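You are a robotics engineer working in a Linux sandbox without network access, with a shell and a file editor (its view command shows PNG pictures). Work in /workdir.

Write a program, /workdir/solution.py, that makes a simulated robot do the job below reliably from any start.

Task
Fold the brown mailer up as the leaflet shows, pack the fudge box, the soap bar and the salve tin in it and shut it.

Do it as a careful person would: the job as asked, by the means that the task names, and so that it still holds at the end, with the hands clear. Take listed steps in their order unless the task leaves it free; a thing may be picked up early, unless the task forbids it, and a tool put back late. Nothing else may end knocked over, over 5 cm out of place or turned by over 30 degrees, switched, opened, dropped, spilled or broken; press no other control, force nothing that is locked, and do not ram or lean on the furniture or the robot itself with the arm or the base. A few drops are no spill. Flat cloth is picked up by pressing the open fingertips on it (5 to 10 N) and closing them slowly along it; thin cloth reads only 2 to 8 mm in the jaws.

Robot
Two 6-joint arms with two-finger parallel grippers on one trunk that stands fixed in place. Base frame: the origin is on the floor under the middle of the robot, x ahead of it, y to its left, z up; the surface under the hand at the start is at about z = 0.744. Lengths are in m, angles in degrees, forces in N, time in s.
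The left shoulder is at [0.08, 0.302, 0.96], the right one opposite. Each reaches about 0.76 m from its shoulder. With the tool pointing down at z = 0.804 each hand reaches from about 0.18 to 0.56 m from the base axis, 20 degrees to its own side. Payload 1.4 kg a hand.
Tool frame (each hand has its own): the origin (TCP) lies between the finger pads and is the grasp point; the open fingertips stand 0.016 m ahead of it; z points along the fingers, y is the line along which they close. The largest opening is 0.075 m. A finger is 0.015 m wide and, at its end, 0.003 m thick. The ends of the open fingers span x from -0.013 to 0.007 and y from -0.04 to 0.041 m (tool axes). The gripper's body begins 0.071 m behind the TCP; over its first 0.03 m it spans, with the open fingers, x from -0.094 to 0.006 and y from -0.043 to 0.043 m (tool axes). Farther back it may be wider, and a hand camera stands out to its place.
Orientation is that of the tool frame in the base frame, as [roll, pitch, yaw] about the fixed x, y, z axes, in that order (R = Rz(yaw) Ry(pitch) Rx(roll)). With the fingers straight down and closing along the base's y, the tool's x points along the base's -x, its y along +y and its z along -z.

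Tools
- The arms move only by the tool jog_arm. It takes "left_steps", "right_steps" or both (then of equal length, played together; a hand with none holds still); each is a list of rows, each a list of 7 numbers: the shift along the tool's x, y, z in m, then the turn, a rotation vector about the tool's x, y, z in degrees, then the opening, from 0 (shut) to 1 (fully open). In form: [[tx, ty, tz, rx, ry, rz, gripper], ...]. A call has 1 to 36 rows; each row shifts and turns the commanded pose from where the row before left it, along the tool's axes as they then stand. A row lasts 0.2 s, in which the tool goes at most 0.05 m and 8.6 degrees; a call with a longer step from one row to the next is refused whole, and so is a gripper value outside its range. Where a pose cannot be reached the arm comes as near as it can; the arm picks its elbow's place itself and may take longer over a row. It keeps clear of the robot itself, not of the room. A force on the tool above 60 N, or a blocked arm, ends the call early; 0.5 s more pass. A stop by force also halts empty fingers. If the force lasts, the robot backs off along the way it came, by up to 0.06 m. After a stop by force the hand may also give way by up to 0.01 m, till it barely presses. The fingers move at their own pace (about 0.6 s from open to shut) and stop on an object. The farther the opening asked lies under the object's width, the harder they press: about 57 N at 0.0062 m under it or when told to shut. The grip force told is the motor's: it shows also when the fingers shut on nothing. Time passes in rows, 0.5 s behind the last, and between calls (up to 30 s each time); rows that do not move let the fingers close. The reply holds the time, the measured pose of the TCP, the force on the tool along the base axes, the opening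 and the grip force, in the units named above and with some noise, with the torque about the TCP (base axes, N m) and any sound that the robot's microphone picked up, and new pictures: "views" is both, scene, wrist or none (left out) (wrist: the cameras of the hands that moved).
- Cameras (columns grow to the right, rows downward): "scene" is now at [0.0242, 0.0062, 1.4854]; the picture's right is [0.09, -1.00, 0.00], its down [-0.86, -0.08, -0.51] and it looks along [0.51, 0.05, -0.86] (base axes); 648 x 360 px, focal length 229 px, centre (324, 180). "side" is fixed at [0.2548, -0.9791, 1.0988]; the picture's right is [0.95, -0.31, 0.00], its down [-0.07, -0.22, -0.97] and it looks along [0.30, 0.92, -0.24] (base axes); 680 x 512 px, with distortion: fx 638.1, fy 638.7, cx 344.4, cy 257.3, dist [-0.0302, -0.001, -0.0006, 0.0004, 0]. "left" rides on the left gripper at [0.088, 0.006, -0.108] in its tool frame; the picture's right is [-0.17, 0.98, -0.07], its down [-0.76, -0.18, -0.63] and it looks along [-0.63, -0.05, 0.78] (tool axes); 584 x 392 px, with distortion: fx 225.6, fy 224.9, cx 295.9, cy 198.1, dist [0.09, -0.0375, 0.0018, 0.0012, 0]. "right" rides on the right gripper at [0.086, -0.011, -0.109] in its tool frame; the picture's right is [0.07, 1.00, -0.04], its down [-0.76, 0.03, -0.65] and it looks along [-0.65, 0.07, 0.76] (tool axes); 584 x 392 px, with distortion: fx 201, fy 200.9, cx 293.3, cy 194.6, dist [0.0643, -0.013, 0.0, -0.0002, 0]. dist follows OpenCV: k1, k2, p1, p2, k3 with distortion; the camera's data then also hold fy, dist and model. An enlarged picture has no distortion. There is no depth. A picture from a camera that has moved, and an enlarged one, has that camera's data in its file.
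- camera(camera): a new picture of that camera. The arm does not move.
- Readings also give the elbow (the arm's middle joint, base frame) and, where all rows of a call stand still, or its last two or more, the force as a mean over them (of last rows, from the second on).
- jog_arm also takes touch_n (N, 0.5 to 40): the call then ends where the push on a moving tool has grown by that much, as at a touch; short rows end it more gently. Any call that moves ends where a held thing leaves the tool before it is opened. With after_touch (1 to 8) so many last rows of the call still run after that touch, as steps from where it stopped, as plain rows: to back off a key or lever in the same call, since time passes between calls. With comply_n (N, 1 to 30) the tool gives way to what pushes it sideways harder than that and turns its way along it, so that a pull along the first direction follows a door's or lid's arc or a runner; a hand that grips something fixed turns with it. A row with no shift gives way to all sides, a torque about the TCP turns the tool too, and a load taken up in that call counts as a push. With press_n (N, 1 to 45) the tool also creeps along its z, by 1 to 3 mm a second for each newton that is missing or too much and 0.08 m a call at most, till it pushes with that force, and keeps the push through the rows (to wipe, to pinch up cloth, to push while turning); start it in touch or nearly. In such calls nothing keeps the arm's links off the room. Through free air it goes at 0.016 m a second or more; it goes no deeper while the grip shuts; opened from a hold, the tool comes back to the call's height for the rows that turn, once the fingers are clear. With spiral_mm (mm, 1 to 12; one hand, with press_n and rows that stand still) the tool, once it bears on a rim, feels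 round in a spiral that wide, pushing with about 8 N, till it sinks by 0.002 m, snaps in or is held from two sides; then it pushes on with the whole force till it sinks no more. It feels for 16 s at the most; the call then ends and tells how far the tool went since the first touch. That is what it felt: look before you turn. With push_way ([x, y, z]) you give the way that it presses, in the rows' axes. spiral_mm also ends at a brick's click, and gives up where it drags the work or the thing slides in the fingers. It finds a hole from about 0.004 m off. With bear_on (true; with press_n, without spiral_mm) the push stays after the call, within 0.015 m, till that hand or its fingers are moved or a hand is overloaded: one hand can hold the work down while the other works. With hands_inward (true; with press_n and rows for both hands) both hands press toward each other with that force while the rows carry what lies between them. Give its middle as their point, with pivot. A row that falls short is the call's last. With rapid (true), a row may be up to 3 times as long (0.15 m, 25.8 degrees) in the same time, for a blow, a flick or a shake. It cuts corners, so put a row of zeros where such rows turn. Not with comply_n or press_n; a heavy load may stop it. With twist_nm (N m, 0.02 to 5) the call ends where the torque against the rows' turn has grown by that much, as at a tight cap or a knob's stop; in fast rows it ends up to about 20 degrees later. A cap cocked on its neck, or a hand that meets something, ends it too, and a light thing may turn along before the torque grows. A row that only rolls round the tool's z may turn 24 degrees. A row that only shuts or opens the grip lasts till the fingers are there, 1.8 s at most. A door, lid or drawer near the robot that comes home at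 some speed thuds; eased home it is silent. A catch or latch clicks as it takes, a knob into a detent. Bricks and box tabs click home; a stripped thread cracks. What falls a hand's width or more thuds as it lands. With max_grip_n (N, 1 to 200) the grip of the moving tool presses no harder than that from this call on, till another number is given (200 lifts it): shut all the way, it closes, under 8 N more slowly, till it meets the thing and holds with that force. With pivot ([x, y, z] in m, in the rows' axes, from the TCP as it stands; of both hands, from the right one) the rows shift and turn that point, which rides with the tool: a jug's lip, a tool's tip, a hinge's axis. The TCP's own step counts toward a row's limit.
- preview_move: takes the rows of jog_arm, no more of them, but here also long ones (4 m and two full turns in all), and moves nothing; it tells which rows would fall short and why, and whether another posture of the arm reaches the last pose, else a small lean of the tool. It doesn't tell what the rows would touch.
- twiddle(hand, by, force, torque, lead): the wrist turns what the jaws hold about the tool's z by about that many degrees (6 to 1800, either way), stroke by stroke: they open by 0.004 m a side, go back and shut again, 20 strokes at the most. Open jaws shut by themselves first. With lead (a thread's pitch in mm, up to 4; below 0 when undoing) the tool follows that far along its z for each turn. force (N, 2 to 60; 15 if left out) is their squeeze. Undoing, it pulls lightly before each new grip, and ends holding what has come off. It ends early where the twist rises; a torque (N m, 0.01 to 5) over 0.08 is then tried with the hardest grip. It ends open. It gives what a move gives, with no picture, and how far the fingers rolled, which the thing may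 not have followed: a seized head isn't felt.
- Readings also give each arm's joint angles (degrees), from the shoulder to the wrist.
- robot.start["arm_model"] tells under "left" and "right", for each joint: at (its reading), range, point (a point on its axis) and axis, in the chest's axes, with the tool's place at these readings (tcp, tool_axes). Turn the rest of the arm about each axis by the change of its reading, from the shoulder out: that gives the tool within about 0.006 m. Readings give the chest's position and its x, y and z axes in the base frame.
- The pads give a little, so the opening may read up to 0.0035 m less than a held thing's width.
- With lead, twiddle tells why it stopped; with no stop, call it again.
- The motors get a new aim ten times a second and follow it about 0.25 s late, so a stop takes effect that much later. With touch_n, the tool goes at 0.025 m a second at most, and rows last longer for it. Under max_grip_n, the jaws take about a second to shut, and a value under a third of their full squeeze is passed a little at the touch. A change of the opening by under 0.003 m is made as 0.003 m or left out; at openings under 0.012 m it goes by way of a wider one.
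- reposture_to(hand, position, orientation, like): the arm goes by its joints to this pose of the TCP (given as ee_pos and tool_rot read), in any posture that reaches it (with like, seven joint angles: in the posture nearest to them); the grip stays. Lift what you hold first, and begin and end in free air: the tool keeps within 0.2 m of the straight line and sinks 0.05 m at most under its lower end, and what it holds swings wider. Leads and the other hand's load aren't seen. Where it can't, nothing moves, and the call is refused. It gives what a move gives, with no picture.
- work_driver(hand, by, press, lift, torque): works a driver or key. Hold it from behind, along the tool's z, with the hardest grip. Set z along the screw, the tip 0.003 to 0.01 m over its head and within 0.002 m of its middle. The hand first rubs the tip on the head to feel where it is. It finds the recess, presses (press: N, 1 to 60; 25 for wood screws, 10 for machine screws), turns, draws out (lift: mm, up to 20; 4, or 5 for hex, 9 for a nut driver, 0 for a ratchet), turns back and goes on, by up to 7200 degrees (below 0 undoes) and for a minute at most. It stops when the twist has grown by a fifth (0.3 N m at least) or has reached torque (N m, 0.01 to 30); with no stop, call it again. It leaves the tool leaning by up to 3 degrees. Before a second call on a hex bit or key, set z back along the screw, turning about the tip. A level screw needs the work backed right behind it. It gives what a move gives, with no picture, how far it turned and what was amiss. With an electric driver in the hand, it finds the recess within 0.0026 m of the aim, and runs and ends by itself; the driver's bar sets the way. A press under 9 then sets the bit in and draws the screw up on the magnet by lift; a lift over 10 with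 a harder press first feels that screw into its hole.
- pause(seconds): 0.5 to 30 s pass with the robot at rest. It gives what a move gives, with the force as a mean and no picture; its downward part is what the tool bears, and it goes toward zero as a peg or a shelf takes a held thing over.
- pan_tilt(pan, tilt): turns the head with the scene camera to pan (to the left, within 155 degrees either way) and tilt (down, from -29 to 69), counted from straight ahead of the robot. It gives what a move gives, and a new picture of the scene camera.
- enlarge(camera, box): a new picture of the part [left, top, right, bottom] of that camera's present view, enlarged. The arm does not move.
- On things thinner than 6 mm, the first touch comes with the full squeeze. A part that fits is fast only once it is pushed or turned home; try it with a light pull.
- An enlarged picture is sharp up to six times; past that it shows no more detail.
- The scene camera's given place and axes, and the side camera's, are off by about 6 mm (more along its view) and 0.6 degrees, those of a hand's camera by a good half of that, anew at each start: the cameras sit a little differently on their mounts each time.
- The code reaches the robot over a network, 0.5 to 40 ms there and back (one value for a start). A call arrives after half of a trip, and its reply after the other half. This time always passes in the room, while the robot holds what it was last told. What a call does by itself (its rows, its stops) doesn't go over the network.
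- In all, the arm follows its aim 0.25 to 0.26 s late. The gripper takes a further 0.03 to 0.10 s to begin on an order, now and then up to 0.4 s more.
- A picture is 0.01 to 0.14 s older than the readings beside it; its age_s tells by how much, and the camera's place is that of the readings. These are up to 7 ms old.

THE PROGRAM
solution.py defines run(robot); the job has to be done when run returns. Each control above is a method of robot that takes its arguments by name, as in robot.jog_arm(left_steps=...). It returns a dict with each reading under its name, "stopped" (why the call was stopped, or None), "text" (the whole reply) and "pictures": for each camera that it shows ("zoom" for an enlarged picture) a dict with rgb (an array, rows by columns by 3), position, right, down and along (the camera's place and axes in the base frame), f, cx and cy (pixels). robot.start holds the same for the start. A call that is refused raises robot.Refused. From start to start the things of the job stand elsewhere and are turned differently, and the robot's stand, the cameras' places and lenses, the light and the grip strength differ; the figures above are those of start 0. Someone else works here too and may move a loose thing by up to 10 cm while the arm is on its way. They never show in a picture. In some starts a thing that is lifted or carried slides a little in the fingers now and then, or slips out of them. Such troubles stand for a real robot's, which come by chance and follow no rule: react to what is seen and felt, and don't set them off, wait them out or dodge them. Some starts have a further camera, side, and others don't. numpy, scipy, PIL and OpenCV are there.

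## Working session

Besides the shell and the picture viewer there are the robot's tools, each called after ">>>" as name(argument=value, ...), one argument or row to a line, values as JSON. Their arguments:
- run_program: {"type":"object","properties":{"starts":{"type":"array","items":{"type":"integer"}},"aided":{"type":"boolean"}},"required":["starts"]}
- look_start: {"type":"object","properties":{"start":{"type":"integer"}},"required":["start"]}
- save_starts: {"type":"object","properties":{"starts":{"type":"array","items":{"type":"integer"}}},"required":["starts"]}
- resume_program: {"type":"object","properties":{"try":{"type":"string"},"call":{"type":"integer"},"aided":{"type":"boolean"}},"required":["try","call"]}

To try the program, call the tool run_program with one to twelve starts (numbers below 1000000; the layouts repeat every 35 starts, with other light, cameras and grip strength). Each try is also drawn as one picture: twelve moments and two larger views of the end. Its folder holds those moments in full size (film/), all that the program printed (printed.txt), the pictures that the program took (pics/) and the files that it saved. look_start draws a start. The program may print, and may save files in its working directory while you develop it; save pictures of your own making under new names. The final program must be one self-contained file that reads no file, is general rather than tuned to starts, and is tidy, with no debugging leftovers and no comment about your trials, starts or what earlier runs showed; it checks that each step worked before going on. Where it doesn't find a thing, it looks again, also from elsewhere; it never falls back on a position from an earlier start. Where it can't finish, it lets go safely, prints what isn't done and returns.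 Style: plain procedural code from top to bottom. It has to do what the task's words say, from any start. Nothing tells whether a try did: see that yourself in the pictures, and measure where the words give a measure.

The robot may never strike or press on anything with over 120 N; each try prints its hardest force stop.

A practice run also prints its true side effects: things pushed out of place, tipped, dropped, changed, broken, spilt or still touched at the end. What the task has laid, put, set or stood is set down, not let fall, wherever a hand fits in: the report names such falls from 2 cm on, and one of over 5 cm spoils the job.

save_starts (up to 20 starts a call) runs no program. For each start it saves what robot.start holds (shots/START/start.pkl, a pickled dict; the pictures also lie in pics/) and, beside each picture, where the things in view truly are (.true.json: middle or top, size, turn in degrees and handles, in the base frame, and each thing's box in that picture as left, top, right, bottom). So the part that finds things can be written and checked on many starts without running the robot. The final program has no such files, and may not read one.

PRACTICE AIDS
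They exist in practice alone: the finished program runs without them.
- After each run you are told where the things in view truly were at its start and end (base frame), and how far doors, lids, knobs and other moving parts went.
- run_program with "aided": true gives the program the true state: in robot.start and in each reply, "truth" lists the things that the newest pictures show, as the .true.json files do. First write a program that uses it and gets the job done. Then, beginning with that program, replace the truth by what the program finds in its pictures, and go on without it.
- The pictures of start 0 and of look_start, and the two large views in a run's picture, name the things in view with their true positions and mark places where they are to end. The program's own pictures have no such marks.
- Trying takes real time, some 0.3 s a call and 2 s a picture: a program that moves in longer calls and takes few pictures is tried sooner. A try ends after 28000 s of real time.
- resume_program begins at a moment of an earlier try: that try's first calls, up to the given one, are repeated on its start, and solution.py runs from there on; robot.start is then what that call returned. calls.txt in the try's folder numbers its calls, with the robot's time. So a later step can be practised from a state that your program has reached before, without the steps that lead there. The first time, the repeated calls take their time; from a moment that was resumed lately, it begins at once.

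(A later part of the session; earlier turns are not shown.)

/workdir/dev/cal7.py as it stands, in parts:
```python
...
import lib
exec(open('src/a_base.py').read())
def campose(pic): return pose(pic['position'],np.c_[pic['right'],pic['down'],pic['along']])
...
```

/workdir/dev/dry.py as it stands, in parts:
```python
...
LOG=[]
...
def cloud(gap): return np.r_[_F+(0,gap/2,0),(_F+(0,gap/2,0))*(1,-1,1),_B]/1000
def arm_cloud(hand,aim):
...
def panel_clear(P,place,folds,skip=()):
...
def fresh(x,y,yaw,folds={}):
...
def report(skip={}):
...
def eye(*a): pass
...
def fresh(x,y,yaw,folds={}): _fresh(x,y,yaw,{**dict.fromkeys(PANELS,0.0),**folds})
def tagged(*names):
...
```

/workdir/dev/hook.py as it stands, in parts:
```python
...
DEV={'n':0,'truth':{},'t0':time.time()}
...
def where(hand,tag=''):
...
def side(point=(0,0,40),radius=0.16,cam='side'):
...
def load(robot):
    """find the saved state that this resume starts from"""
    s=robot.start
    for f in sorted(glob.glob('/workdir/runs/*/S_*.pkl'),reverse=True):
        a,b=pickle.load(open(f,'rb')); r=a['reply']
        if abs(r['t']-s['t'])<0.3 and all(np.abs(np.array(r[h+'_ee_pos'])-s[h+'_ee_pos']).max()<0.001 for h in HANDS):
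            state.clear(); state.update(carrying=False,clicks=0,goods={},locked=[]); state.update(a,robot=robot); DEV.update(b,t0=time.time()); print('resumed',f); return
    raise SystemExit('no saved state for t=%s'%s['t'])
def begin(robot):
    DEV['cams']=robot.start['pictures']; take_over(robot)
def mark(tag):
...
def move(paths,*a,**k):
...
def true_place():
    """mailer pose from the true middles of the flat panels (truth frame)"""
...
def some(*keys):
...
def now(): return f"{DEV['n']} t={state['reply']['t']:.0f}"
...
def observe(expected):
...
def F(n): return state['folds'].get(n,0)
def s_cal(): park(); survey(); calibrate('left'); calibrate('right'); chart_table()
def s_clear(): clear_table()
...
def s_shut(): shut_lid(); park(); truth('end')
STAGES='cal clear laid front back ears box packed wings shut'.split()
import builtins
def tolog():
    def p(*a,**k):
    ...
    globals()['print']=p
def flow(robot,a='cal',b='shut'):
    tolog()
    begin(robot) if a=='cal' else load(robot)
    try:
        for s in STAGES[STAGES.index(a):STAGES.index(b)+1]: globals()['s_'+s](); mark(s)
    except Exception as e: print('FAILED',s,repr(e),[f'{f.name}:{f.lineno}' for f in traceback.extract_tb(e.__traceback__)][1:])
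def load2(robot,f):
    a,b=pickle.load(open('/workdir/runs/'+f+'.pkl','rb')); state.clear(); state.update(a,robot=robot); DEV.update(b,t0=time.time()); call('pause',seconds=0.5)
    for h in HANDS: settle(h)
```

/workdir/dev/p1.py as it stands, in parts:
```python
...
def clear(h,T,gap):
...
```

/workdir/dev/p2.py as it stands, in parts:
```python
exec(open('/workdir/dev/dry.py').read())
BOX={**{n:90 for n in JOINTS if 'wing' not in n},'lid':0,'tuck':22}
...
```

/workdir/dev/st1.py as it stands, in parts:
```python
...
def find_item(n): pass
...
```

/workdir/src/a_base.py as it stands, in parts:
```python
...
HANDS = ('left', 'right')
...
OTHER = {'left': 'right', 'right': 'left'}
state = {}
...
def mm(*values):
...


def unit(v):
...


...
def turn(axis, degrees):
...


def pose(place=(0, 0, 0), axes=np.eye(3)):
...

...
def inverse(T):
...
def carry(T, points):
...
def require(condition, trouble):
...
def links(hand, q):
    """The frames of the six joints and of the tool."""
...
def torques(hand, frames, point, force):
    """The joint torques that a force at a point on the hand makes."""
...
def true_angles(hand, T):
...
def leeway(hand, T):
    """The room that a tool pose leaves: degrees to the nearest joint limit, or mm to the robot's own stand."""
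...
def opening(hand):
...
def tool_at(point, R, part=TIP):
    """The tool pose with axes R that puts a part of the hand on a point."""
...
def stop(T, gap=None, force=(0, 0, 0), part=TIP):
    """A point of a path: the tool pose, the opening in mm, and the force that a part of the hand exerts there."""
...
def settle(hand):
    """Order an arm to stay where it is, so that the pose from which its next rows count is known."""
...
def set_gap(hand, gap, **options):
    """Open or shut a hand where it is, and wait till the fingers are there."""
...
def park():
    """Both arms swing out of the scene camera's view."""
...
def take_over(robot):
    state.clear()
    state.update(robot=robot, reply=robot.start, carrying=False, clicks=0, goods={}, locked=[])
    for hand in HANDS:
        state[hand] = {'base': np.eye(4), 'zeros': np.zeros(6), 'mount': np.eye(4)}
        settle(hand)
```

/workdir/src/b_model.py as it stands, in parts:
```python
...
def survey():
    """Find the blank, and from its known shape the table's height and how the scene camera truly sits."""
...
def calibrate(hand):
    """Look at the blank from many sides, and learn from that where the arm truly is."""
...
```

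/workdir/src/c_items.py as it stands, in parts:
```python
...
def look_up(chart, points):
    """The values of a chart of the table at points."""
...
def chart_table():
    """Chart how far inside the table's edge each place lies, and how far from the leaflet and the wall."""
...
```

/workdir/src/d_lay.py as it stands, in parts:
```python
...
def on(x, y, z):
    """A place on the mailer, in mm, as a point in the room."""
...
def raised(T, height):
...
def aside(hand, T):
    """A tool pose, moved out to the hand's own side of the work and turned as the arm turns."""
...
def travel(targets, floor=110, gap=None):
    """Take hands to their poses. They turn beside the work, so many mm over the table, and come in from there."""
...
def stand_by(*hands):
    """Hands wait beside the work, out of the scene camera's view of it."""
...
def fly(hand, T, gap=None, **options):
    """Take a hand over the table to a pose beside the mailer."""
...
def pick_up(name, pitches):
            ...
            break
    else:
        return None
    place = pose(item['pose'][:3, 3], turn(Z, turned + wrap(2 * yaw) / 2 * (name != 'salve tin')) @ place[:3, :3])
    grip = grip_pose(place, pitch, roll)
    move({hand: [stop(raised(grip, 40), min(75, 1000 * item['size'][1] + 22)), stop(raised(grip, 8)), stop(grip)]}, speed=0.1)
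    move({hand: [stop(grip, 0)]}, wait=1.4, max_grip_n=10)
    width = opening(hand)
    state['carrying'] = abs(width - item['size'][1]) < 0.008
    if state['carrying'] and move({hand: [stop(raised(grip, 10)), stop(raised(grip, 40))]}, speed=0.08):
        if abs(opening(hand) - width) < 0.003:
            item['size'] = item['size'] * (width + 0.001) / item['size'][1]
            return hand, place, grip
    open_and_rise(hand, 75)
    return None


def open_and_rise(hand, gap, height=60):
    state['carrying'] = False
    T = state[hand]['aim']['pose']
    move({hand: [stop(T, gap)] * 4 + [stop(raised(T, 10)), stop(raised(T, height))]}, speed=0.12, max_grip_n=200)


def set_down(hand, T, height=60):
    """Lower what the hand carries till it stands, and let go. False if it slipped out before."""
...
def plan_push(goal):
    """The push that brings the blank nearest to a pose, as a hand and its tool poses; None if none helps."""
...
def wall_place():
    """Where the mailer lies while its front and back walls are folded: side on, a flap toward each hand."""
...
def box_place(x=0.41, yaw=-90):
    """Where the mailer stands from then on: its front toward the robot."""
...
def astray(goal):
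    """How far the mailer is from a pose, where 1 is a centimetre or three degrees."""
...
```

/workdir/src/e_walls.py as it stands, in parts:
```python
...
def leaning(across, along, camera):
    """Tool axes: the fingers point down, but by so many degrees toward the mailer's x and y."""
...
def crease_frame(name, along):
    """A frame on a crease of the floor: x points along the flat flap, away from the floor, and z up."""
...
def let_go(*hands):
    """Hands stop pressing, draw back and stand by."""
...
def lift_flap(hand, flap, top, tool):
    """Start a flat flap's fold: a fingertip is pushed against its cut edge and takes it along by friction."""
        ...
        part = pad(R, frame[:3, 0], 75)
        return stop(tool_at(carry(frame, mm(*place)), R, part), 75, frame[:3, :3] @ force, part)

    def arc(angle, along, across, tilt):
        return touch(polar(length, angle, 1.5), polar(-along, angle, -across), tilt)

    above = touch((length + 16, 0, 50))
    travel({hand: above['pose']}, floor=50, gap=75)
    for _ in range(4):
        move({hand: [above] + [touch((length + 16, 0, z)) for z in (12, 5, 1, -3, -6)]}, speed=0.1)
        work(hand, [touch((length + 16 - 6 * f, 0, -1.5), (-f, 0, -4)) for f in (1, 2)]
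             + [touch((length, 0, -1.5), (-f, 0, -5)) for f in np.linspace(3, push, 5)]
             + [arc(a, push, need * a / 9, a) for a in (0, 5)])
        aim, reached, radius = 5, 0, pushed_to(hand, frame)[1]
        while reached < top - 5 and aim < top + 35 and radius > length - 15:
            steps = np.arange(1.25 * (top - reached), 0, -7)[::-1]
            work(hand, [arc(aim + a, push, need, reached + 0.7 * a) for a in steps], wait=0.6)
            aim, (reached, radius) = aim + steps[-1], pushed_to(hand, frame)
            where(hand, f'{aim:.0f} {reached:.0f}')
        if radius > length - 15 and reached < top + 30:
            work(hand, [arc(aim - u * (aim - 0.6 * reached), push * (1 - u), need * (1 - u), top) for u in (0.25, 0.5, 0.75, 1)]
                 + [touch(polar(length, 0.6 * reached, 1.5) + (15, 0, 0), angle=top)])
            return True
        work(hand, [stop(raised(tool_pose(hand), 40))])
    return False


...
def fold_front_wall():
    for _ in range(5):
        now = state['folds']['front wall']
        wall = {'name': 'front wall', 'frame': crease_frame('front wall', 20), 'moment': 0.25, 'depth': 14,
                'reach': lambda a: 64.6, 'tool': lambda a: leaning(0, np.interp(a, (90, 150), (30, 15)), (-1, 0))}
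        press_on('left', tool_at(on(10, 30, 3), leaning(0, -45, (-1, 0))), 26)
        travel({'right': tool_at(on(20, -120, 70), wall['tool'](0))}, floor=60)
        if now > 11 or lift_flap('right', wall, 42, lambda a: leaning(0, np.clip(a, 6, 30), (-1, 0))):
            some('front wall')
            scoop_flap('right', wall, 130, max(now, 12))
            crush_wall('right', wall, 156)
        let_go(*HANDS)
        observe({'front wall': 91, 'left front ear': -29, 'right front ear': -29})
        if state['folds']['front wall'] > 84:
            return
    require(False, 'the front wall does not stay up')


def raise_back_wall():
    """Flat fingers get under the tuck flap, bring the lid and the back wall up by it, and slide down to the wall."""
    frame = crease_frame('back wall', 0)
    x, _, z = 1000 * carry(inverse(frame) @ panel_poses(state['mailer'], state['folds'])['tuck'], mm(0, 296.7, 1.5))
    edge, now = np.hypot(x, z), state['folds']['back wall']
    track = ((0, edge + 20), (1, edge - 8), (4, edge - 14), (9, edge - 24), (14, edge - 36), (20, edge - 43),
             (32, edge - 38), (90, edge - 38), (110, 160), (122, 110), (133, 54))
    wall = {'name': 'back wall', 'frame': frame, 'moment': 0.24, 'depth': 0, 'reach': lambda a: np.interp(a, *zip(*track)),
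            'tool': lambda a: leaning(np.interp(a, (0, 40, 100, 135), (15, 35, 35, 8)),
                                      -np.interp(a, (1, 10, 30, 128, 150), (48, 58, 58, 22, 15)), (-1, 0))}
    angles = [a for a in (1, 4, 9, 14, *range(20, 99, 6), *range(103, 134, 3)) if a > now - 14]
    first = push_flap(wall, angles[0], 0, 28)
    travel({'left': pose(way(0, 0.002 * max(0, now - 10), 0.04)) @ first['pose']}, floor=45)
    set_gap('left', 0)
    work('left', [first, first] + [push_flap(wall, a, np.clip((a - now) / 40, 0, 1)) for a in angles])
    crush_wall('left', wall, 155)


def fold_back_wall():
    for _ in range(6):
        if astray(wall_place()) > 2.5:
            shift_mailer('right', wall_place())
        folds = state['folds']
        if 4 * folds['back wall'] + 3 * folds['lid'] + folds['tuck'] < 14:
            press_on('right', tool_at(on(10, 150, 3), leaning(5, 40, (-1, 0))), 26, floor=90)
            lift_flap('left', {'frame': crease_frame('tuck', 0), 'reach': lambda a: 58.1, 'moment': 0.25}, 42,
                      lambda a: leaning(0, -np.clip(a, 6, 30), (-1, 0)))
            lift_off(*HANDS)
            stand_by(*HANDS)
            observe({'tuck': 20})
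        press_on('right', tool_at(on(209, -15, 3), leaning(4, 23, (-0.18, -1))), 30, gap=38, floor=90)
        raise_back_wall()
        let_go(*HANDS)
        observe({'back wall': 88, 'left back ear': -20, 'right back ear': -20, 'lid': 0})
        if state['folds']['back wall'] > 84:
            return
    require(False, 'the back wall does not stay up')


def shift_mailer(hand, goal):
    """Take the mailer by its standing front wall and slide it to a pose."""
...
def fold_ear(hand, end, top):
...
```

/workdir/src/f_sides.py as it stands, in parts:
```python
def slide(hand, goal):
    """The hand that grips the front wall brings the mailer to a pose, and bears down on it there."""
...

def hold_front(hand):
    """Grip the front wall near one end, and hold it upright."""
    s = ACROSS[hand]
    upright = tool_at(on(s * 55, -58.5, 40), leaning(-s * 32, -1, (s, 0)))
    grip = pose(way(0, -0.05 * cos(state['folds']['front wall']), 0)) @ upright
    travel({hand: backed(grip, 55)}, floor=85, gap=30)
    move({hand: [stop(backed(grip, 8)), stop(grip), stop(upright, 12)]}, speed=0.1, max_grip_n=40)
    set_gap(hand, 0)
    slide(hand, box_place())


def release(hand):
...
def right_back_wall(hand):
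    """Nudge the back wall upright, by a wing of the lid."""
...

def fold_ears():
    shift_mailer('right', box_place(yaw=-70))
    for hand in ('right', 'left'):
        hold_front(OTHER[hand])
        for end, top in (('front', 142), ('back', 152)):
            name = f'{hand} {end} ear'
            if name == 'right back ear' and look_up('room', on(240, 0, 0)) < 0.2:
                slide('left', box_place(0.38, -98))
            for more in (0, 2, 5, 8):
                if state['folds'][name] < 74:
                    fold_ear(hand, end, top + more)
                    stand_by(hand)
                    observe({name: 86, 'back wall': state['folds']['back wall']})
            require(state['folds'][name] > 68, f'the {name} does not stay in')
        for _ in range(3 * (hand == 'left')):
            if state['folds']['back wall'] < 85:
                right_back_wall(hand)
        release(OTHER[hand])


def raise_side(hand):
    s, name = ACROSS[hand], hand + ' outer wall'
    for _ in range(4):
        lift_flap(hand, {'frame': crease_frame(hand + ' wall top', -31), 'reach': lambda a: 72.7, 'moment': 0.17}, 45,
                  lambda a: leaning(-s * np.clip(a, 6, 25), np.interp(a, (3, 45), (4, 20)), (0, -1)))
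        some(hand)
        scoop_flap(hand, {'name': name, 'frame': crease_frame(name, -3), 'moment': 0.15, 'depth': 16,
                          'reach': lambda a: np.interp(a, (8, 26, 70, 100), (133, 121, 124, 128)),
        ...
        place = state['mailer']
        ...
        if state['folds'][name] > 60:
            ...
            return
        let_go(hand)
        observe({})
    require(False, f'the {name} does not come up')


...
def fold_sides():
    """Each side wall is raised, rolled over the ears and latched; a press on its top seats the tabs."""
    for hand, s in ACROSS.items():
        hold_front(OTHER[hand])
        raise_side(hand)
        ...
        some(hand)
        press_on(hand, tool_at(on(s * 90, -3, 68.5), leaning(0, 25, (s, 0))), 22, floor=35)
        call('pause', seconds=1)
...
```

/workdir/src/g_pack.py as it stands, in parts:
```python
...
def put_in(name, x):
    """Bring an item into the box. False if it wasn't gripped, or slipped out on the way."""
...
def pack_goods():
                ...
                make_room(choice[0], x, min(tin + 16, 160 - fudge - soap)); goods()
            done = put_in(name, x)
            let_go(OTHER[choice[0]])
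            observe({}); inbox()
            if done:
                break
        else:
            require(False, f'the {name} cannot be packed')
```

View /workdir/pics/m.png

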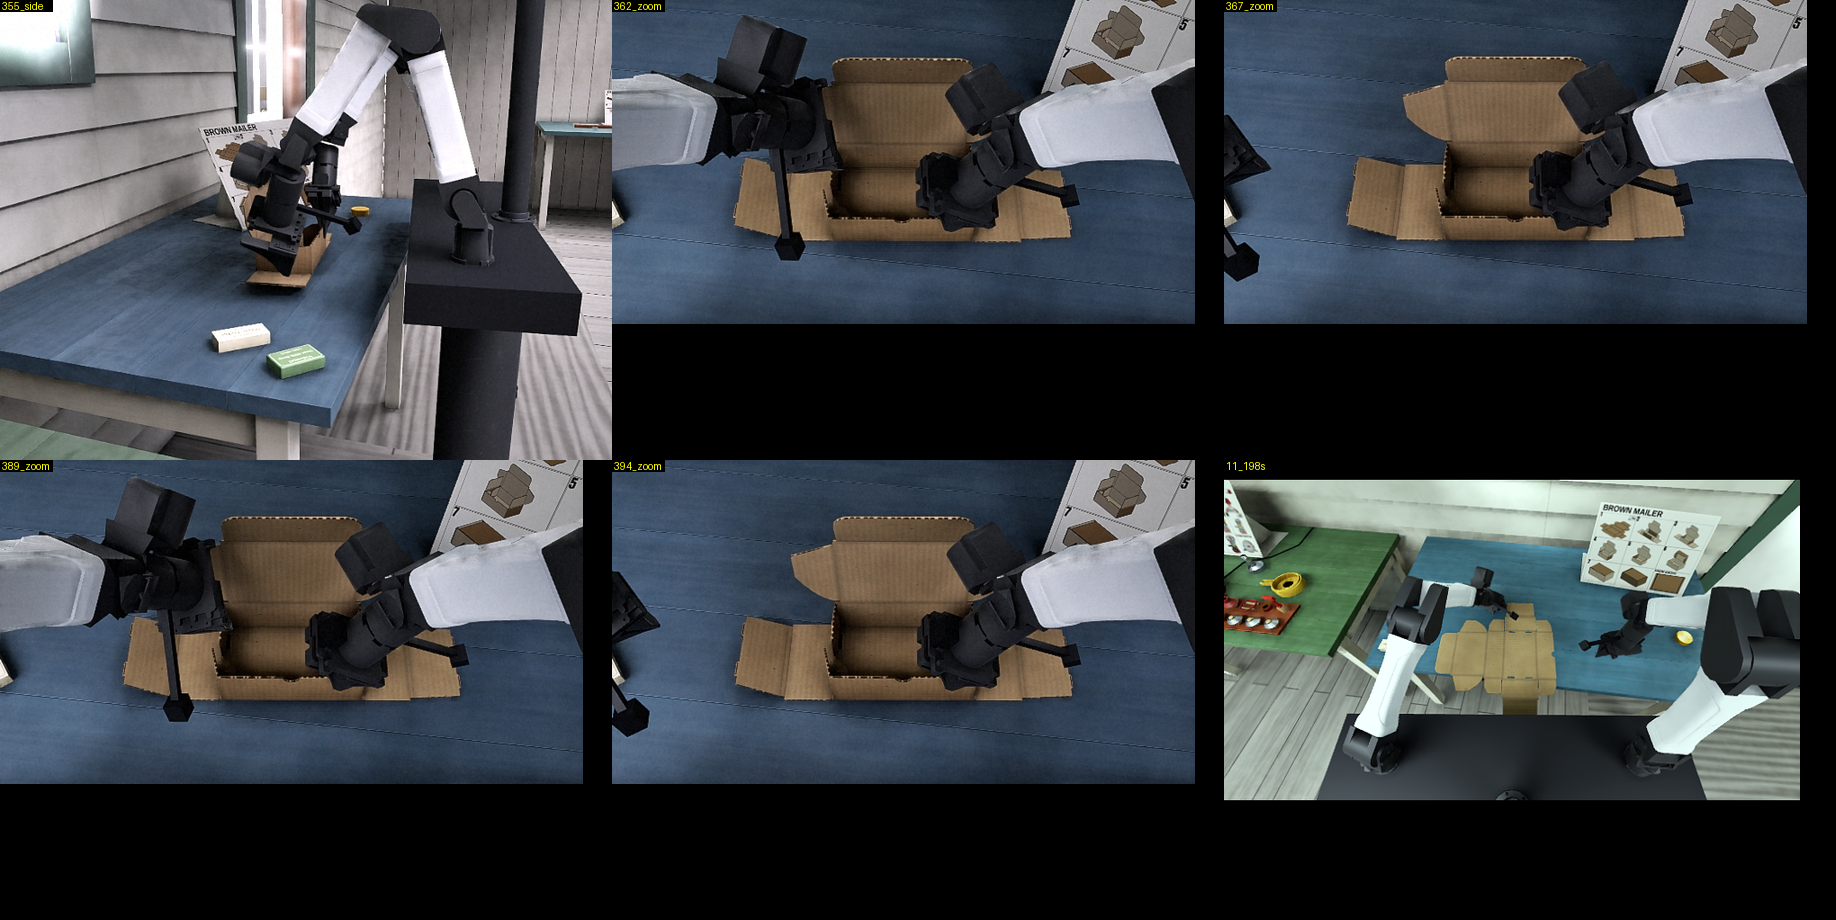

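```bash
cd /workdir && python3 - <<'E'
import glob,pickle
for r in ('100_start14','101_start27','101_start28','102_start22','105_start22','107_start5'):
    print(r,' | '.join(' '.join(f"{d['folds'][k]:.0f}" for k in ('right front ear','right back ear','left front ear','left back ear')) for f in sorted(glob.glob(f'runs/{r}/V_*')) if (d:=pickle.load(open(f,'rb')))['folds']['right front ear']>40 and d['folds']['left wall top']<5))
E
cat > dev/p3.py <<'E'
exec(open('/workdir/dev/dry.py').read())
for bw in (78,84,90):
  for h in ('left',):
    fresh(0.41,0,-90,{'front wall':92,'back wall':bw,'tuck':20,h+' front ear':88,h+' back ear':-20}); hold_front(OTHER[h]); LOG.clear(); fold_ear(h,'back',152)
    print(bw,[(round(a.get('folds',{}).get(h+' back ear',0)),round(panel_clear(carry(a['pose'],cloud(0)),M,fo)[h+' front ear'])) for hh,a,o,b,M,fo,_ in LOG if hh==h and 'folds' in a and not a['force'].any()])
fresh(0.41,0,-90,{'front wall':92,'back wall':88,'tuck':20,'right front ear':88,'right back ear':90}); tagged('hold_front','release'); hold_front('right'); release('right'); report()
E
python3 dev/p3.py
```

```text
100_start14 86 88 -42 -20 | 86 88 -42 -20 | 85 88 -42 -20 | 85 88 84 86 | 85 88 84 86
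101_start27 86 89 -44 -10 | 86 89 -44 -10 | 86 89 -44 -10 | 85 89 83 85 | 85 89 83 85
101_start28 86 84 -43 -29 | 86 84 -43 -29 | 85 84 -43 -29 | 85 84 73 -30 | 85 84 73 -30
102_start22 91 -2 -40 -2 | 82 92 -40 -2 | 82 92 -40 -2 | 82 92 -40 -2 | 82 92 89 -2 | 82 92 82 89 | 82 92 82 89
105_start22 91 -6 -40 -6 | 91 94 -40 -6 | 91 94 -40 -6 | 91 94 -40 -6 | 91 93 89 -6 | 91 93 82 89 | 91 93 82 89
107_start5 84 -38 -40 -38 | 84 -38 -40 -38 | 84 90 -40 -38 | 84 90 -40 -36 | 84 90 -40 -36 | 84 90 87 -36 | 84 90 75 87 | 84 90 75 87 | 84 90 75 87 | 84 90 75 87
78 []
84 []
90 []
hold_front right 21 leeway 37 [-10, 8, 112, 51, 72, -7] hands 272 table 70 {'front wall': 0}
release right 14 leeway 42 [-8, 2, 133, 31, 60, -62] hands 272 table 70 {'front wall': 0}
release left 4 leeway 37 [-10, 8, 112, 51, 72, -7] hands 307 table 178 {}
```

```bash
cd /workdir && cat > dev/p3.py <<'E'
exec(open('/workdir/dev/dry.py').read())
def work(h,path,**k):
    print([(round(list(a.get('folds',{0:0}).values())[0]),round(panel_clear(carry(a['pose'],cloud(0)),state['mailer'],state['folds'])[h+' '+other+' ear'])) for a in path[::2]])
h='left'
for end,other,oa,bw in (('back','front',88,82),('back','front',-42,82),('front','back',90,80),('front','back',90,88),('front','back',-5,90)):
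    fresh(0.41,0,-90,{'front wall':92,'back wall':bw,'tuck':20,f'{h} {other} ear':oa,f'{h} {end} ear':-30}); print(end,oa); fold_ear(h,end,150)
E
python3 dev/p3.py
```

```text
back 88
[(0, 105), (-30, 90), (-9, 79), (12, 66), (34, 50), (55, 34), (76, 19), (97, 7), (118, 0), (139, 0)]
[(140, 0), (112, 0), (83, 15), (55, 33), (0, 80)]
back -42
[(0, 104), (-30, 84), (-9, 79), (12, 69), (34, 58), (55, 44), (76, 29), (97, 23), (118, 33), (139, 18)]
[(140, 18), (112, 29), (83, 27), (55, 44), (0, 105)]
front 90
[(0, 75), (-30, 60), (-9, 76), (12, 68), (34, 55), (55, 38), (76, 21), (97, 11), (118, 13), (139, 16)]
[(140, 16), (112, 10), (83, 17), (55, 38), (0, 82)]
front 90
[(0, 76), (-30, 60), (-9, 74), (12, 68), (34, 54), (55, 37), (76, 20), (97, 7), (118, 10), (139, 12)]
[(140, 12), (112, 7), (83, 16), (55, 37), (0, 78)]
front -5
[(0, 72), (-30, 48), (-9, 67), (12, 81), (34, 85), (55, 71), (76, 49), (97, 40), (118, 36), (139, 35)]
[(140, 35), (112, 36), (83, 42), (55, 71), (0, 89)]
```

```bash
cd /workdir && cat > dev/p4.py <<'E'
import pickle
exec(open('/workdir/dev/dry.py').read())
a,_=pickle.load(open('runs/107_start28/S_clear.pkl','rb')); state.update(a)
for x,y,yaw in ((0.395,0.009,8.2),(0.396,-0.023,1.7)):
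    state['mailer']=pose((x,y,state['table']),turn(Z,yaw)); h,P=plan_push(wall_place())
    for T in P:
        q=true_angles(h,T); fr=links(h,q); J=np.array([torques(h,fr,carry(fr[-1],TIP),f) for f in np.eye(3)])
        print(h,carry(T,TIP),np.round(q),round(leeway(h,T)),'lowest',np.round(1000*(carry(T,cloud(0))[cloud(0)[:,2]<-0.01,2].min()-state['table'])),np.round(1000*(arm_cloud(h,stop(T))[:,2].min()-state['table'])),np.linalg.svd(J[:,:3])[1])
E
python3 dev/p4.py; sed -n 126,137p runs/107_start28/calls.txt
```

```text
left [0.406 0.326 0.739] [ -4.  41. 105.  34.  90.   1.] 57 lowest 28.0 175.0 [0.568 0.338 0.181]
left [0.407 0.315 0.739] [ -2.  41. 104.  34.  90.   1.] 57 lowest 28.0 175.0 [0.568 0.339 0.181]
left [0.429 0.302 0.739] [-0. 45. 97. 38. 90.  1.] 54 lowest 28.0 174.0 [0.573 0.361 0.185]
left [0.45  0.289 0.739] [ 2. 49. 90. 41. 90.  1.] 50 lowest 28.0 174.0 [0.58  0.382 0.187]
left [0.47  0.274 0.739] [ 4. 53. 82. 45. 90.  1.] 46 lowest 28.0 174.0 [0.586 0.403 0.186]
left [0.489 0.257 0.739] [ 6. 56. 76. 47. 90.  1.] 44 lowest 28.0 175.0 [0.597 0.423 0.184]
left [0.614 0.053 0.739] [20. 61. 77.  7. 88. 82.] 37 lowest 19.0 143.0 [0.782 0.6   0.162]
left [0.614 0.041 0.739] [21. 62. 77.  5. 88. 82.] 37 lowest 18.0 141.0 [0.787 0.605 0.16 ]
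left [0.616 0.018 0.739] [23. 63. 76.  2. 88. 82.] 37 lowest 17.0 135.0 [0.798 0.617 0.156]
left [ 0.616 -0.006  0.739] [25. 65. 75. -1. 87. 82.] 37 lowest 16.0 130.0 [0.808 0.628 0.152]
left [ 0.614 -0.029  0.739] [27. 66. 74. -4. 87. 83.] 36 lowest 15.0 125.0 [0.817 0.638 0.148]
126 183.8 s jog_arm
127 186.4 s jog_arm
128 187.7 s jog_arm
129 188.6 s jog_arm
130 190.2 s jog_arm
131 190.9 s jog_arm
132 190.9 s camera
133 191.4 s enlarge
134 194.6 s jog_arm
135 197.3 s jog_arm
136 198.1 s reposture_to
```

```bash
cd /workdir && cat > solution.py <<'E'
exec(open('/workdir/dev/hook.py').read())
def run(robot):
    load2(robot,'107_start28/S_clear')
    state['mailer']=pose((0.396,-0.023,state['table']),turn(Z,1.7)); hand,poses=plan_push(wall_place())
    ways = unit(np.gradient([carry(T, TIP) for T in poses], axis=0))
    path = [stop(raised(T, -1), force=1.1 * ahead - 1.2 * Z) for T, ahead in zip(poses, ways)]
    move({hand: [stop(raised(poses[0], up)) for up in (14, 6, 1, -3, -5)]}, speed=0.1); where(hand)
    for p in path[1:]:
        move({hand:[p]},speed=0.1,views='both'); where(hand); side((210,60,30),0.12); side((210,60,30),0.12,'scene')
E
```

```text
(no output)
```

>>> resume_program(
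  try="107_start28",
  call=134,
)

```text
start 28: the program ran to its end; ended at 203 s after 16 calls; force stops 0; side effects: none; picture: runs/108_start28/film.png
truly, at the start (base frame, m): brown mailer middle [0.455, -0.214, 0.734], turned 149.0 degrees; fudge box middle [0.44, 0.283, 0.743], turned 81.0 degrees; brown mailer inside top [0.453, -0.218, 0.736], turned 149.0 degrees; soap bar middle [0.551, 0.169, 0.742], turned 69.0 degrees; salve tin middle [0.472, -0.636, 0.742], turned -151.0 degrees; brown mailer right lid wing middle [0.266, -0.311, 0.734], turned to 0.0 degrees (shut 90.0, open 0.0); brown mailer right back ear middle [0.305, -0.228, 0.734], turned to -0.0 degrees (shut 90.0, open 0.0); brown mailer back wall middle [0.408, -0.292, 0.734], turned to -0.0 degrees (shut 90.0, open 0.0); brown mailer lid middle [0.361, -0.369, 0.734], turned to -0.0 degrees (shut 90.0, open 0.0); brown mailer right outer wall middle [0.344, -0.146, 0.734], turned to -0.0 degrees (shut 90.0, open 0.0); brown mailer tuck flap middle [0.316, -0.443, 0.734], turned to -0.0 degrees (shut 90.0, open 0.0); brown mailer right wall top middle [0.313, -0.127, 0.734], turned to -0.0 degrees (shut 90.0, open 0.0); brown mailer right inner wall middle [0.283, -0.109, 0.734], turned to -0.0 degrees (shut 90.0, open 0.0); brown mailer left lid wing middle [0.455, -0.428, 0.734], turned to 0.0 degrees (shut 90.0, open 0.0); brown mailer left back ear middle [0.512, -0.354, 0.734], turned to 0.0 degrees (shut 90.0, open 0.0); brown mailer right front ear middle [0.399, -0.074, 0.734], turned to -0.0 degrees (shut 90.0, open 0.0)
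truly, at the end (base frame, m): brown mailer middle [0.396, -0.044, 0.734], turned -10.0 degrees; fudge box middle [0.426, 0.436, 0.743], turned 81.0 degrees; brown mailer inside top [0.396, -0.04, 0.736], turned -10.0 degrees; soap bar middle [0.561, 0.425, 0.742], turned 69.0 degrees; salve tin middle [0.472, -0.636, 0.742], turned -151.0 degrees; brown mailer right inner wall middle [0.595, -0.08, 0.734], turned to 0.0 degrees (shut 90.0, open 0.0); brown mailer right wall top middle [0.56, -0.073, 0.734], turned to -0.0 degrees (shut 90.0, open 0.0); brown mailer right back ear middle [0.531, 0.023, 0.734], turned to 0.0 degrees (shut 90.0, open 0.0); brown mailer right outer wall middle [0.525, -0.067, 0.734], turned to 0.0 degrees (shut 90.0, open 0.0); brown mailer right lid wing middle [0.537, 0.116, 0.734], turned to 0.0 degrees (shut 90.0, open 0.0); brown mailer front wall middle [0.379, -0.134, 0.734], turned to 0.0 degrees (shut 90.0, open 0.0); brown mailer right front ear middle [0.499, -0.154, 0.734], turned to 0.0 degrees (shut 90.0, open 0.0); brown mailer left front ear middle [0.26, -0.111, 0.734], turned to 0.2 degrees (shut 90.0, open 0.0); brown mailer back wall middle [0.412, 0.046, 0.734], turned to -0.0 degrees (shut 90.0, open 0.0); brown mailer lid middle [0.428, 0.135, 0.734], turned to 0.0 degrees (shut 90.0, open 0.0); brown mailer left outer wall middle [0.267, -0.021, 0.734], turned to -0.1 degrees (shut 90.0, open 0.0)
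truly, parts that move: brown mailer right lid wing turns from 90 (shut) to 0 (open) degrees: 0 at the start, 0 to 0 on the way, 0 at the end; brown mailer right back ear turns from 90 (shut) to 0 (open) degrees: -0 at the start, -0 to -0 on the way, 0 at the end; brown mailer back wall turns from 90 (shut) to 0 (open) degrees: -0 at the start, -0 to -0 on the way, -0 at the end; brown mailer lid turns from 90 (shut) to 0 (open) degrees: -0 at the start, -0 to -0 on the way, 0 at the end; brown mailer right outer wall turns from 90 (shut) to 0 (open) degrees: -0 at the start, -0 to -0 on the way, 0 at the end; brown mailer tuck flap turns from 90 (shut) to 0 (open) degrees: -0 at the start, -0 to -0 on the way, -0 at the end; brown mailer right wall top turns from 90 (shut) to 0 (open) degrees: -0 at the start, -0 to -0 on the way, -0 at the end; brown mailer right inner wall turns from 90 (shut) to 0 (open) degrees: -0 at the start, -0 to -0 on the way, 0 at the end
72 t=197 push ('left', array([387., -43.]), -11.2)
73  left at [220.3  69.   -0.8] err [-0.3 -0.6  4.2] F [ 2.4 -1.2 -2.2] gap 0.0 q [20. 61. 77.  6. 88. 82.]
74  left at [219.4  62.4  -0.8] err [-0.7  4.9  0.2] F [ 1.9 -4.9 -4.1] gap 0.0 q [20. 62. 77.  6. 88. 82.]
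77  left at [218.9  33.8  -0.3] err [-2.1 -0.4  0.7] F [ 4.1 -2.  -1.4] gap 0.0 q [23. 63. 75.  3. 88. 82.]
80  left at [221.2  15.7  -0.9] err [1.2 4.8 0.1] F [ 5.3 -6.5 -4.9] gap 0.0 q [24. 65. 74.  1. 87. 82.]
83  left at [217.9  -9.3  -0.6] err [0.5 3.  0.4] F [ 2.9 -5.4 -4.6] gap 0.0 q [26. 66. 73. -3. 87. 82.]
```

```bash
cd /workdir && python3 - <<'E'
s=open('src/f_sides.py').read()
a=s.index("def fold_ears():"); b=s.index("def raise_side")
s=s[:a]+'''def set_ears(hand):
    """Fold in those ears of a side that stand out, the back one first, while the other hand holds the front wall."""
    for end, top in (('back', 152), ('front', 148)):
        name = f'{hand} {end} ear'
        near_leaflet = name == 'right back ear' and look_up('room', carry(box_place(), mm(240, 0, 0))) < 0.2
        place = box_place(0.38, -98) if near_leaflet else box_place()
        for more in (0, 4, 8):
            if state['folds'][name] < 84:
                if astray(place) > 1.5:
                    slide(OTHER[hand], place)
                fold_ear(hand, end, top + more)
                stand_by(hand)
                observe({name: 87, 'back wall': state['folds']['back wall']})
        require(state['folds'][name] > 79, f'the {name} does not stay in')


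def fold_ears():
    if astray(box_place()) > 8:
        shift_mailer('right', box_place(yaw=-70))
    for hand in ('right', 'left'):
        hold_front(OTHER[hand])
        set_ears(hand)
        release(OTHER[hand])


'''+s[b:]
s=s.replace("""    for _ in range(4):
        lift_flap(hand, {'frame': crease_frame(hand + ' wall top', -31), 'reach': lambda a: 72.7, 'moment': 0.17}, 45,
                  lambda a: leaning(-s * np.clip(a, 6, 25), np.interp(a, (3, 45), (4, 20)), (0, -1)))
""","""    for _ in range(4):
        set_ears(hand)
        for _ in range(3):
            if state['folds']['back wall'] < 85:
                right_back_wall(hand)
        if sum(state['folds'][f'{hand} {part}'] for part in ('outer wall', 'wall top', 'inner wall')) < 12:
            lift_flap(hand, {'frame': crease_frame(hand + ' wall top', -31), 'reach': lambda a: 72.7, 'moment': 0.17}, 45,
                      lambda a: leaning(-s * np.clip(a, 6, 25), np.interp(a, (3, 45), (4, 20)), (0, -1)))
        else:
            travel({hand: tool_at(on(s * 255, -3, 70), leaning(-s * 27, 31, (0, -1)))}, floor=70)
""").replace("""        let_go(hand)
        observe({})
    require(False""","""        let_go(hand)
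        observe({joint: 75 * ('ear' in joint) for joint in JOINTS if hand in joint})
    require(False""")
s=s.replace("""    for hand, s in ACROSS.items():
        hold_front""","""    for hand in [hand for hand in HANDS if hand + ' wall top' not in state['locked']]:
        hold_front""").replace("tool_at(on(s * 90, -3, 68.5), leaning(0, 25, (s, 0)))","tool_at(on(ACROSS[hand] * 90, -3, 68.5), leaning(0, 25, (ACROSS[hand], 0)))")
open('src/f_sides.py','w').write(s)

s=open('src/e_walls.py').read()
s=s.replace("""        now = state['folds']['front wall']
        wall =""","""        now = state['folds']['front wall']
        if now > 84:
            return
        wall =""").replace("""'left front ear': -29, 'right front ear': -29})
        if state['folds']['front wall'] > 84:
            return
""","""'left front ear': -40, 'right front ear': -40})
""").replace("""    for _ in range(6):
        if astray(wall_place()) > 2.5:""","""    for _ in range(6):
        if state['folds']['back wall'] > 84:
            return
        if astray(wall_place()) > 2.5:""").replace("""'lid': 0})
        if state['folds']['back wall'] > 84:
            return
""","""'lid': -2})
""").replace("{'back wall': 88, 'left back","{'back wall': 90, 'left back").replace("{'front wall': 91, 'left front","{'front wall': 93, 'left front")
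open('src/e_walls.py','w').write(s)

s=open('src/d_lay.py').read()
s=s.replace("""    state['carrying'] = abs(width - item['size'][1]) < 0.008
""","""    state['carrying'] = (hand, grip) if abs(width - item['size'][1]) < 0.008 else None
""").replace("state['carrying'] = False","state['carrying'] = None")
open('src/d_lay.py','w').write(s)
s=open('src/a_base.py').read()
s=s.replace("carrying=False, clicks=0, goods={}, locked=[])","carrying=None, clicks=0, goods={}, packed=[], locked=[])")
open('src/a_base.py','w').write(s)
s=open('src/g_pack.py').read()
s=s.replace("""        for _ in range(6):
            find_item(name)""","""        for _ in range(7):
            if name in state['packed']:
                break
            find_item(name)""").replace("""            done = put_in(name, x)
""","""            if put_in(name, x):
                state['packed'].append(name)
""").replace("""            if done:
                break
        else:
            require(False, f""","""        require(name in state['packed'], f""")
open('src/g_pack.py','w').write(s)

open('src/i_run.py','w').write('''

# ---------------------------------------------------------------- the job

def get_ready():
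    park()
    survey()
    for hand in HANDS:
        calibrate(hand)
    chart_table()


def retreat():
    """After trouble, the hands stop pressing, put back what they carry, let go and leave the work."""
    for hand in HANDS:
        settle(hand)
    if state['carrying']:
        hand, grip = state['carrying']
        T = state[hand]['aim']['pose'].copy()
        T[2, 3] = state['table'] + 0.1
        if move({hand: [stop(T), stop(aside(hand, T))]}) and fly(hand, raised(grip, 40)):
            set_down(hand, grip)
        state['carrying'] = None
    for hand in HANDS:
        set_gap(hand, max(26, 1000 * opening(hand)), max_grip_n=200)
    let_go(*HANDS)
    park()


STEPS = (
    (get_ready, 'finding the flat mailer'),
    (clear_table, 'making room for it'),
    (lay_square, 'laying it square'),
    (fold_front_wall, 'raising the front wall'),
    (fold_back_wall, 'raising the back wall'),
    (fold_ears, 'folding the ears in'),
    (fold_sides, 'rolling the side walls over them'),
    (pack_goods, 'packing the goods'),
    (fold_wings, "folding the lid's wings"),
    (shut_lid, 'shutting the lid'),
)


def run(robot):
    take_over(robot)
    done, setbacks = 0, 0
    while done < len(STEPS) and setbacks < 3:
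        try:
            if setbacks and done > 2:
                observe(dict(state['folds']))
            STEPS[done][0]()
            done, setbacks = done + 1, 0
        except (RuntimeError, robot.Refused) as trouble:
            print(f'Trouble in {STEPS[done][1]}: {trouble}')
            setbacks += 1
            try:
                retreat()
            except (RuntimeError, robot.Refused) as trouble:
                print(f'Trouble in drawing back: {trouble}')
    if done < len(STEPS):
        print('Not done: ' + ', '.join(words for _, words in STEPS[done:]) + '.')
''')
s=open('src/h_lid.py').read()
s+="    park()\n"
open('src/h_lid.py','w').write(s)

s=open('dev/hook.py').read()
a=s.index("def s_cal()"); b=s.index("import builtins")
s=s[:a]+'''STAGES='cal clear laid front back ears box packed wings shut'.split()
_run=run; _STEPS=STEPS; _take=take_over
'''+s[b:]
a=s.index("def flow("); b=s.index("def load2")
s=s[:a]+'''def flow(robot,a='cal',b='shut'):
    tolog()
    def stage(tag,f):
        def g():
            try: f()
            except Exception as e:
                print('FAILED',tag,now(),repr(e),[f'{f.name}:{f.lineno}' for f in traceback.extract_tb(e.__traceback__)][1:-1]); raise
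            if tag=='laid' and DEV['truth']: DEV['world']=state['mailer']@inverse(true_place())
            if tag=='shut' and DEV['truth']: some('lid','tuck','t wall','k wall','top')
            mark(tag)
        return g
    globals()['STEPS']=[(stage(t,f) if STAGES.index(a)<=i<=STAGES.index(b) else (lambda:None),w) for i,(t,(f,w)) in enumerate(zip(STAGES,_STEPS))]
    globals()['take_over']=begin if a=='cal' else load
    _run(robot)
'''+s[b:]
s=s.replace("DEV['cams']=robot.start['pictures']; take_over(robot)","DEV['cams']=robot.start['pictures']; _take(robot)").replace("goods={},locked=[])","goods={},locked=[],packed=[])")
open('dev/hook.py','w').write(s)
E
cat > solution.py <<'E'
exec(open('/workdir/dev/hook.py').read())
def run(robot):
    flow(robot)
E
python3 -c "exec(open('solution.py').read())"
```

```text
(no output)
```

>>> run_program(
  starts=[27,28],
  aided=true,
)

```text
start 27: the program ran to its end; ended at 511 s after 341 calls; force stops 0; side effects: none; picture: runs/109_start27/film.png
truly, at the start (base frame, m): brown mailer middle [0.279, -0.008, 0.745], turned -85.0 degrees; fudge box middle [0.505, 0.252, 0.754], turned -103.0 degrees; brown mailer inside top [0.283, -0.008, 0.746], turned -85.0 degrees; soap bar middle [0.335, 0.347, 0.754], turned 103.0 degrees; salve tin middle [0.235, -0.309, 0.753], turned 169.0 degrees; brown mailer right outer wall middle [0.29, -0.139, 0.745], turned to -0.0 degrees (shut 90.0, open 0.0); brown mailer right back ear middle [0.379, -0.122, 0.745], turned to 0.0 degrees (shut 90.0, open 0.0); brown mailer right wall top middle [0.293, -0.175, 0.745], turned to 0.0 degrees (shut 90.0, open 0.0); brown mailer back wall middle [0.371, -0.001, 0.745], turned to -0.0 degrees (shut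 90.0, open 0.0); brown mailer right inner wall middle [0.296, -0.21, 0.745], turned to 0.0 degrees (shut 90.0, open 0.0); brown mailer right front ear middle [0.2, -0.137, 0.745], turned to -0.0 degrees (shut 90.0, open 0.0); brown mailer left wall top middle [0.265, 0.158, 0.745], turned to 0.0 degrees (shut 90.0, open 0.0); brown mailer left outer wall middle [0.268, 0.122, 0.745], turned to -0.0 degrees (shut 90.0, open 0.0); brown mailer left inner wall middle [0.263, 0.193, 0.745], turned to 0.0 degrees (shut 90.0, open 0.0); brown mailer left back ear middle [0.359, 0.12, 0.745], turned to 0.0 degrees (shut 90.0, open 0.0); brown mailer right lid wing middle [0.47, -0.104, 0.745], turned to 0.0 degrees (shut 90.0, open 0.0)
truly, at the end (base frame, m): brown mailer middle [0.384, 0.003, 0.745], turned -97.0 degrees; fudge box middle [0.551, 0.421, 0.754], turned -103.0 degrees; brown mailer inside top [0.388, 0.003, 0.746], turned -97.0 degrees; soap bar middle [0.339, 0.404, 0.754], turned 103.0 degrees; salve tin middle [0.235, -0.309, 0.753], turned 169.0 degrees
truly, parts that move: brown mailer right outer wall turns from 90 (shut) to 0 (open) degrees: -0 at the start, -0 to 0.7 on the way, 0 at the end; brown mailer right back ear turns from 90 (shut) to 0 (open) degrees: 0 at the start, -75.8 to 0 on the way, -38.1 at the end; brown mailer right wall top turns from 90 (shut) to 0 (open) degrees: 0 at the start, -0.4 to 0.2 on the way, 0.2 at the end; brown mailer back wall turns from 90 (shut) to 0 (open) degrees: -0 at the start, -0 to 162.2 on the way, 90.1 at the end; brown mailer right inner wall turns from 90 (shut) to 0 (open) degrees: 0 at the start, 0 to 0.4 on the way, 0.3 at the end; brown mailer right front ear turns from 90 (shut) to 0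 (open) degrees: -0 at the start, -76.4 to -0 on the way, -40.3 at the end; brown mailer left wall top turns from 90 (shut) to 0 (open) degrees: 0 at the start, 0 to 0 on the way, -0 at the end; brown mailer left outer wall turns from 90 (shut) to 0 (open) degrees: -0 at the start, -0 to 0.3 on the way, 0.2 at the end
FAILED ears 232 t=357 RuntimeError('the right back ear does not stay in') ['fold_ears:68', 'set_ears:60']
FAILED ears 283 t=429 RuntimeError('the right back ear does not stay in') ['fold_ears:68', 'set_ears:60']
FAILED ears 334 t=500 RuntimeError('the right back ear does not stay in') ['fold_ears:68', 'set_ears:60']

start 28: the program ran to its end; ended at 693 s after 547 calls; force stops 0; side effects: farm box hangs over the edge; picture: runs/109_start28/film.png
truly, at the start (base frame, m): brown mailer middle [0.455, -0.214, 0.734], turned 149.0 degrees; fudge box middle [0.44, 0.283, 0.743], turned 81.0 degrees; brown mailer inside top [0.453, -0.218, 0.736], turned 149.0 degrees; soap bar middle [0.551, 0.169, 0.742], turned 69.0 degrees; salve tin middle [0.472, -0.636, 0.742], turned -151.0 degrees; brown mailer right lid wing middle [0.266, -0.311, 0.734], turned to 0.0 degrees (shut 90.0, open 0.0); brown mailer right back ear middle [0.305, -0.228, 0.734], turned to -0.0 degrees (shut 90.0, open 0.0); brown mailer back wall middle [0.408, -0.292, 0.734], turned to -0.0 degrees (shut 90.0, open 0.0); brown mailer lid middle [0.361, -0.369, 0.734], turned to -0.0 degrees (shut 90.0, open 0.0); brown mailer right outer wall middle [0.344, -0.146, 0.734], turned to -0.0 degrees (shut 90.0, open 0.0); brown mailer tuck flap middle [0.316, -0.443, 0.734], turned to -0.0 degrees (shut 90.0, open 0.0); brown mailer right wall top middle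 [0.313, -0.127, 0.734], turned to -0.0 degrees (shut 90.0, open 0.0); brown mailer right inner wall middle [0.283, -0.109, 0.734], turned to -0.0 degrees (shut 90.0, open 0.0); brown mailer left lid wing middle [0.455, -0.428, 0.734], turned to 0.0 degrees (shut 90.0, open 0.0); brown mailer left back ear middle [0.512, -0.354, 0.734], turned to 0.0 degrees (shut 90.0, open 0.0); brown mailer right front ear middle [0.399, -0.074, 0.734], turned to -0.0 degrees (shut 90.0, open 0.0)
truly, at the end (base frame, m): brown mailer middle [0.316, -0.177, 0.734], turned 16.0 degrees; fudge box middle [0.279, -0.173, 0.746], turned 104.0 degrees; soap bar middle [0.379, 0.008, 0.742], turned 52.0 degrees; salve tin middle [0.472, -0.636, 0.742], turned -151.0 degrees; brown mailer left wall top middle [0.224, -0.203, 0.8], turned to 82.7 degrees (shut 90.0, open 0.0)
truly, parts that move: brown mailer right lid wing turns from 90 (shut) to 0 (open) degrees: 0 at the start, -3.9 to 0.1 on the way, -1.5 at the end; brown mailer right back ear turns from 90 (shut) to 0 (open) degrees: -0 at the start, -73.4 to 153.1 on the way, 89.5 at the end; brown mailer back wall turns from 90 (shut) to 0 (open) degrees: -0 at the start, -0 to 160.9 on the way, 90.9 at the end; brown mailer lid turns from 90 (shut) to 0 (open) degrees: -0 at the start, -15.7 to 11.5 on the way, 0.8 at the end; brown mailer right outer wall turns from 90 (shut) to 0 (open) degrees: -0 at the start, -0 to 90.4 on the way, 89.6 at the end; brown mailer tuck flap turns from 90 (shut) to 0 (open) degrees: -0 at the start, -0 to 49.4 on the way, 22.2 at the end; brown mailer right wall top turns from 90 (shut) to 0 (open) degrees: -0 at the start, -0.4 to 96.7 on the way, 88.1 at the end; brown mailer right inner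 wall turns from 90 (shut) to 0 (open) degrees: -0 at the start, -0 to 111.3 on the way, 91.2 at the end
  return _methods._mean(a, axis=axis, dtype=dtype,
  ret = ret.dtype.type(ret / rcount)
FAILED packed 510 t=663 RuntimeError('the mailer is not as it should be') ['pack_goods:74', 'observe:100', 'observe:113']
```

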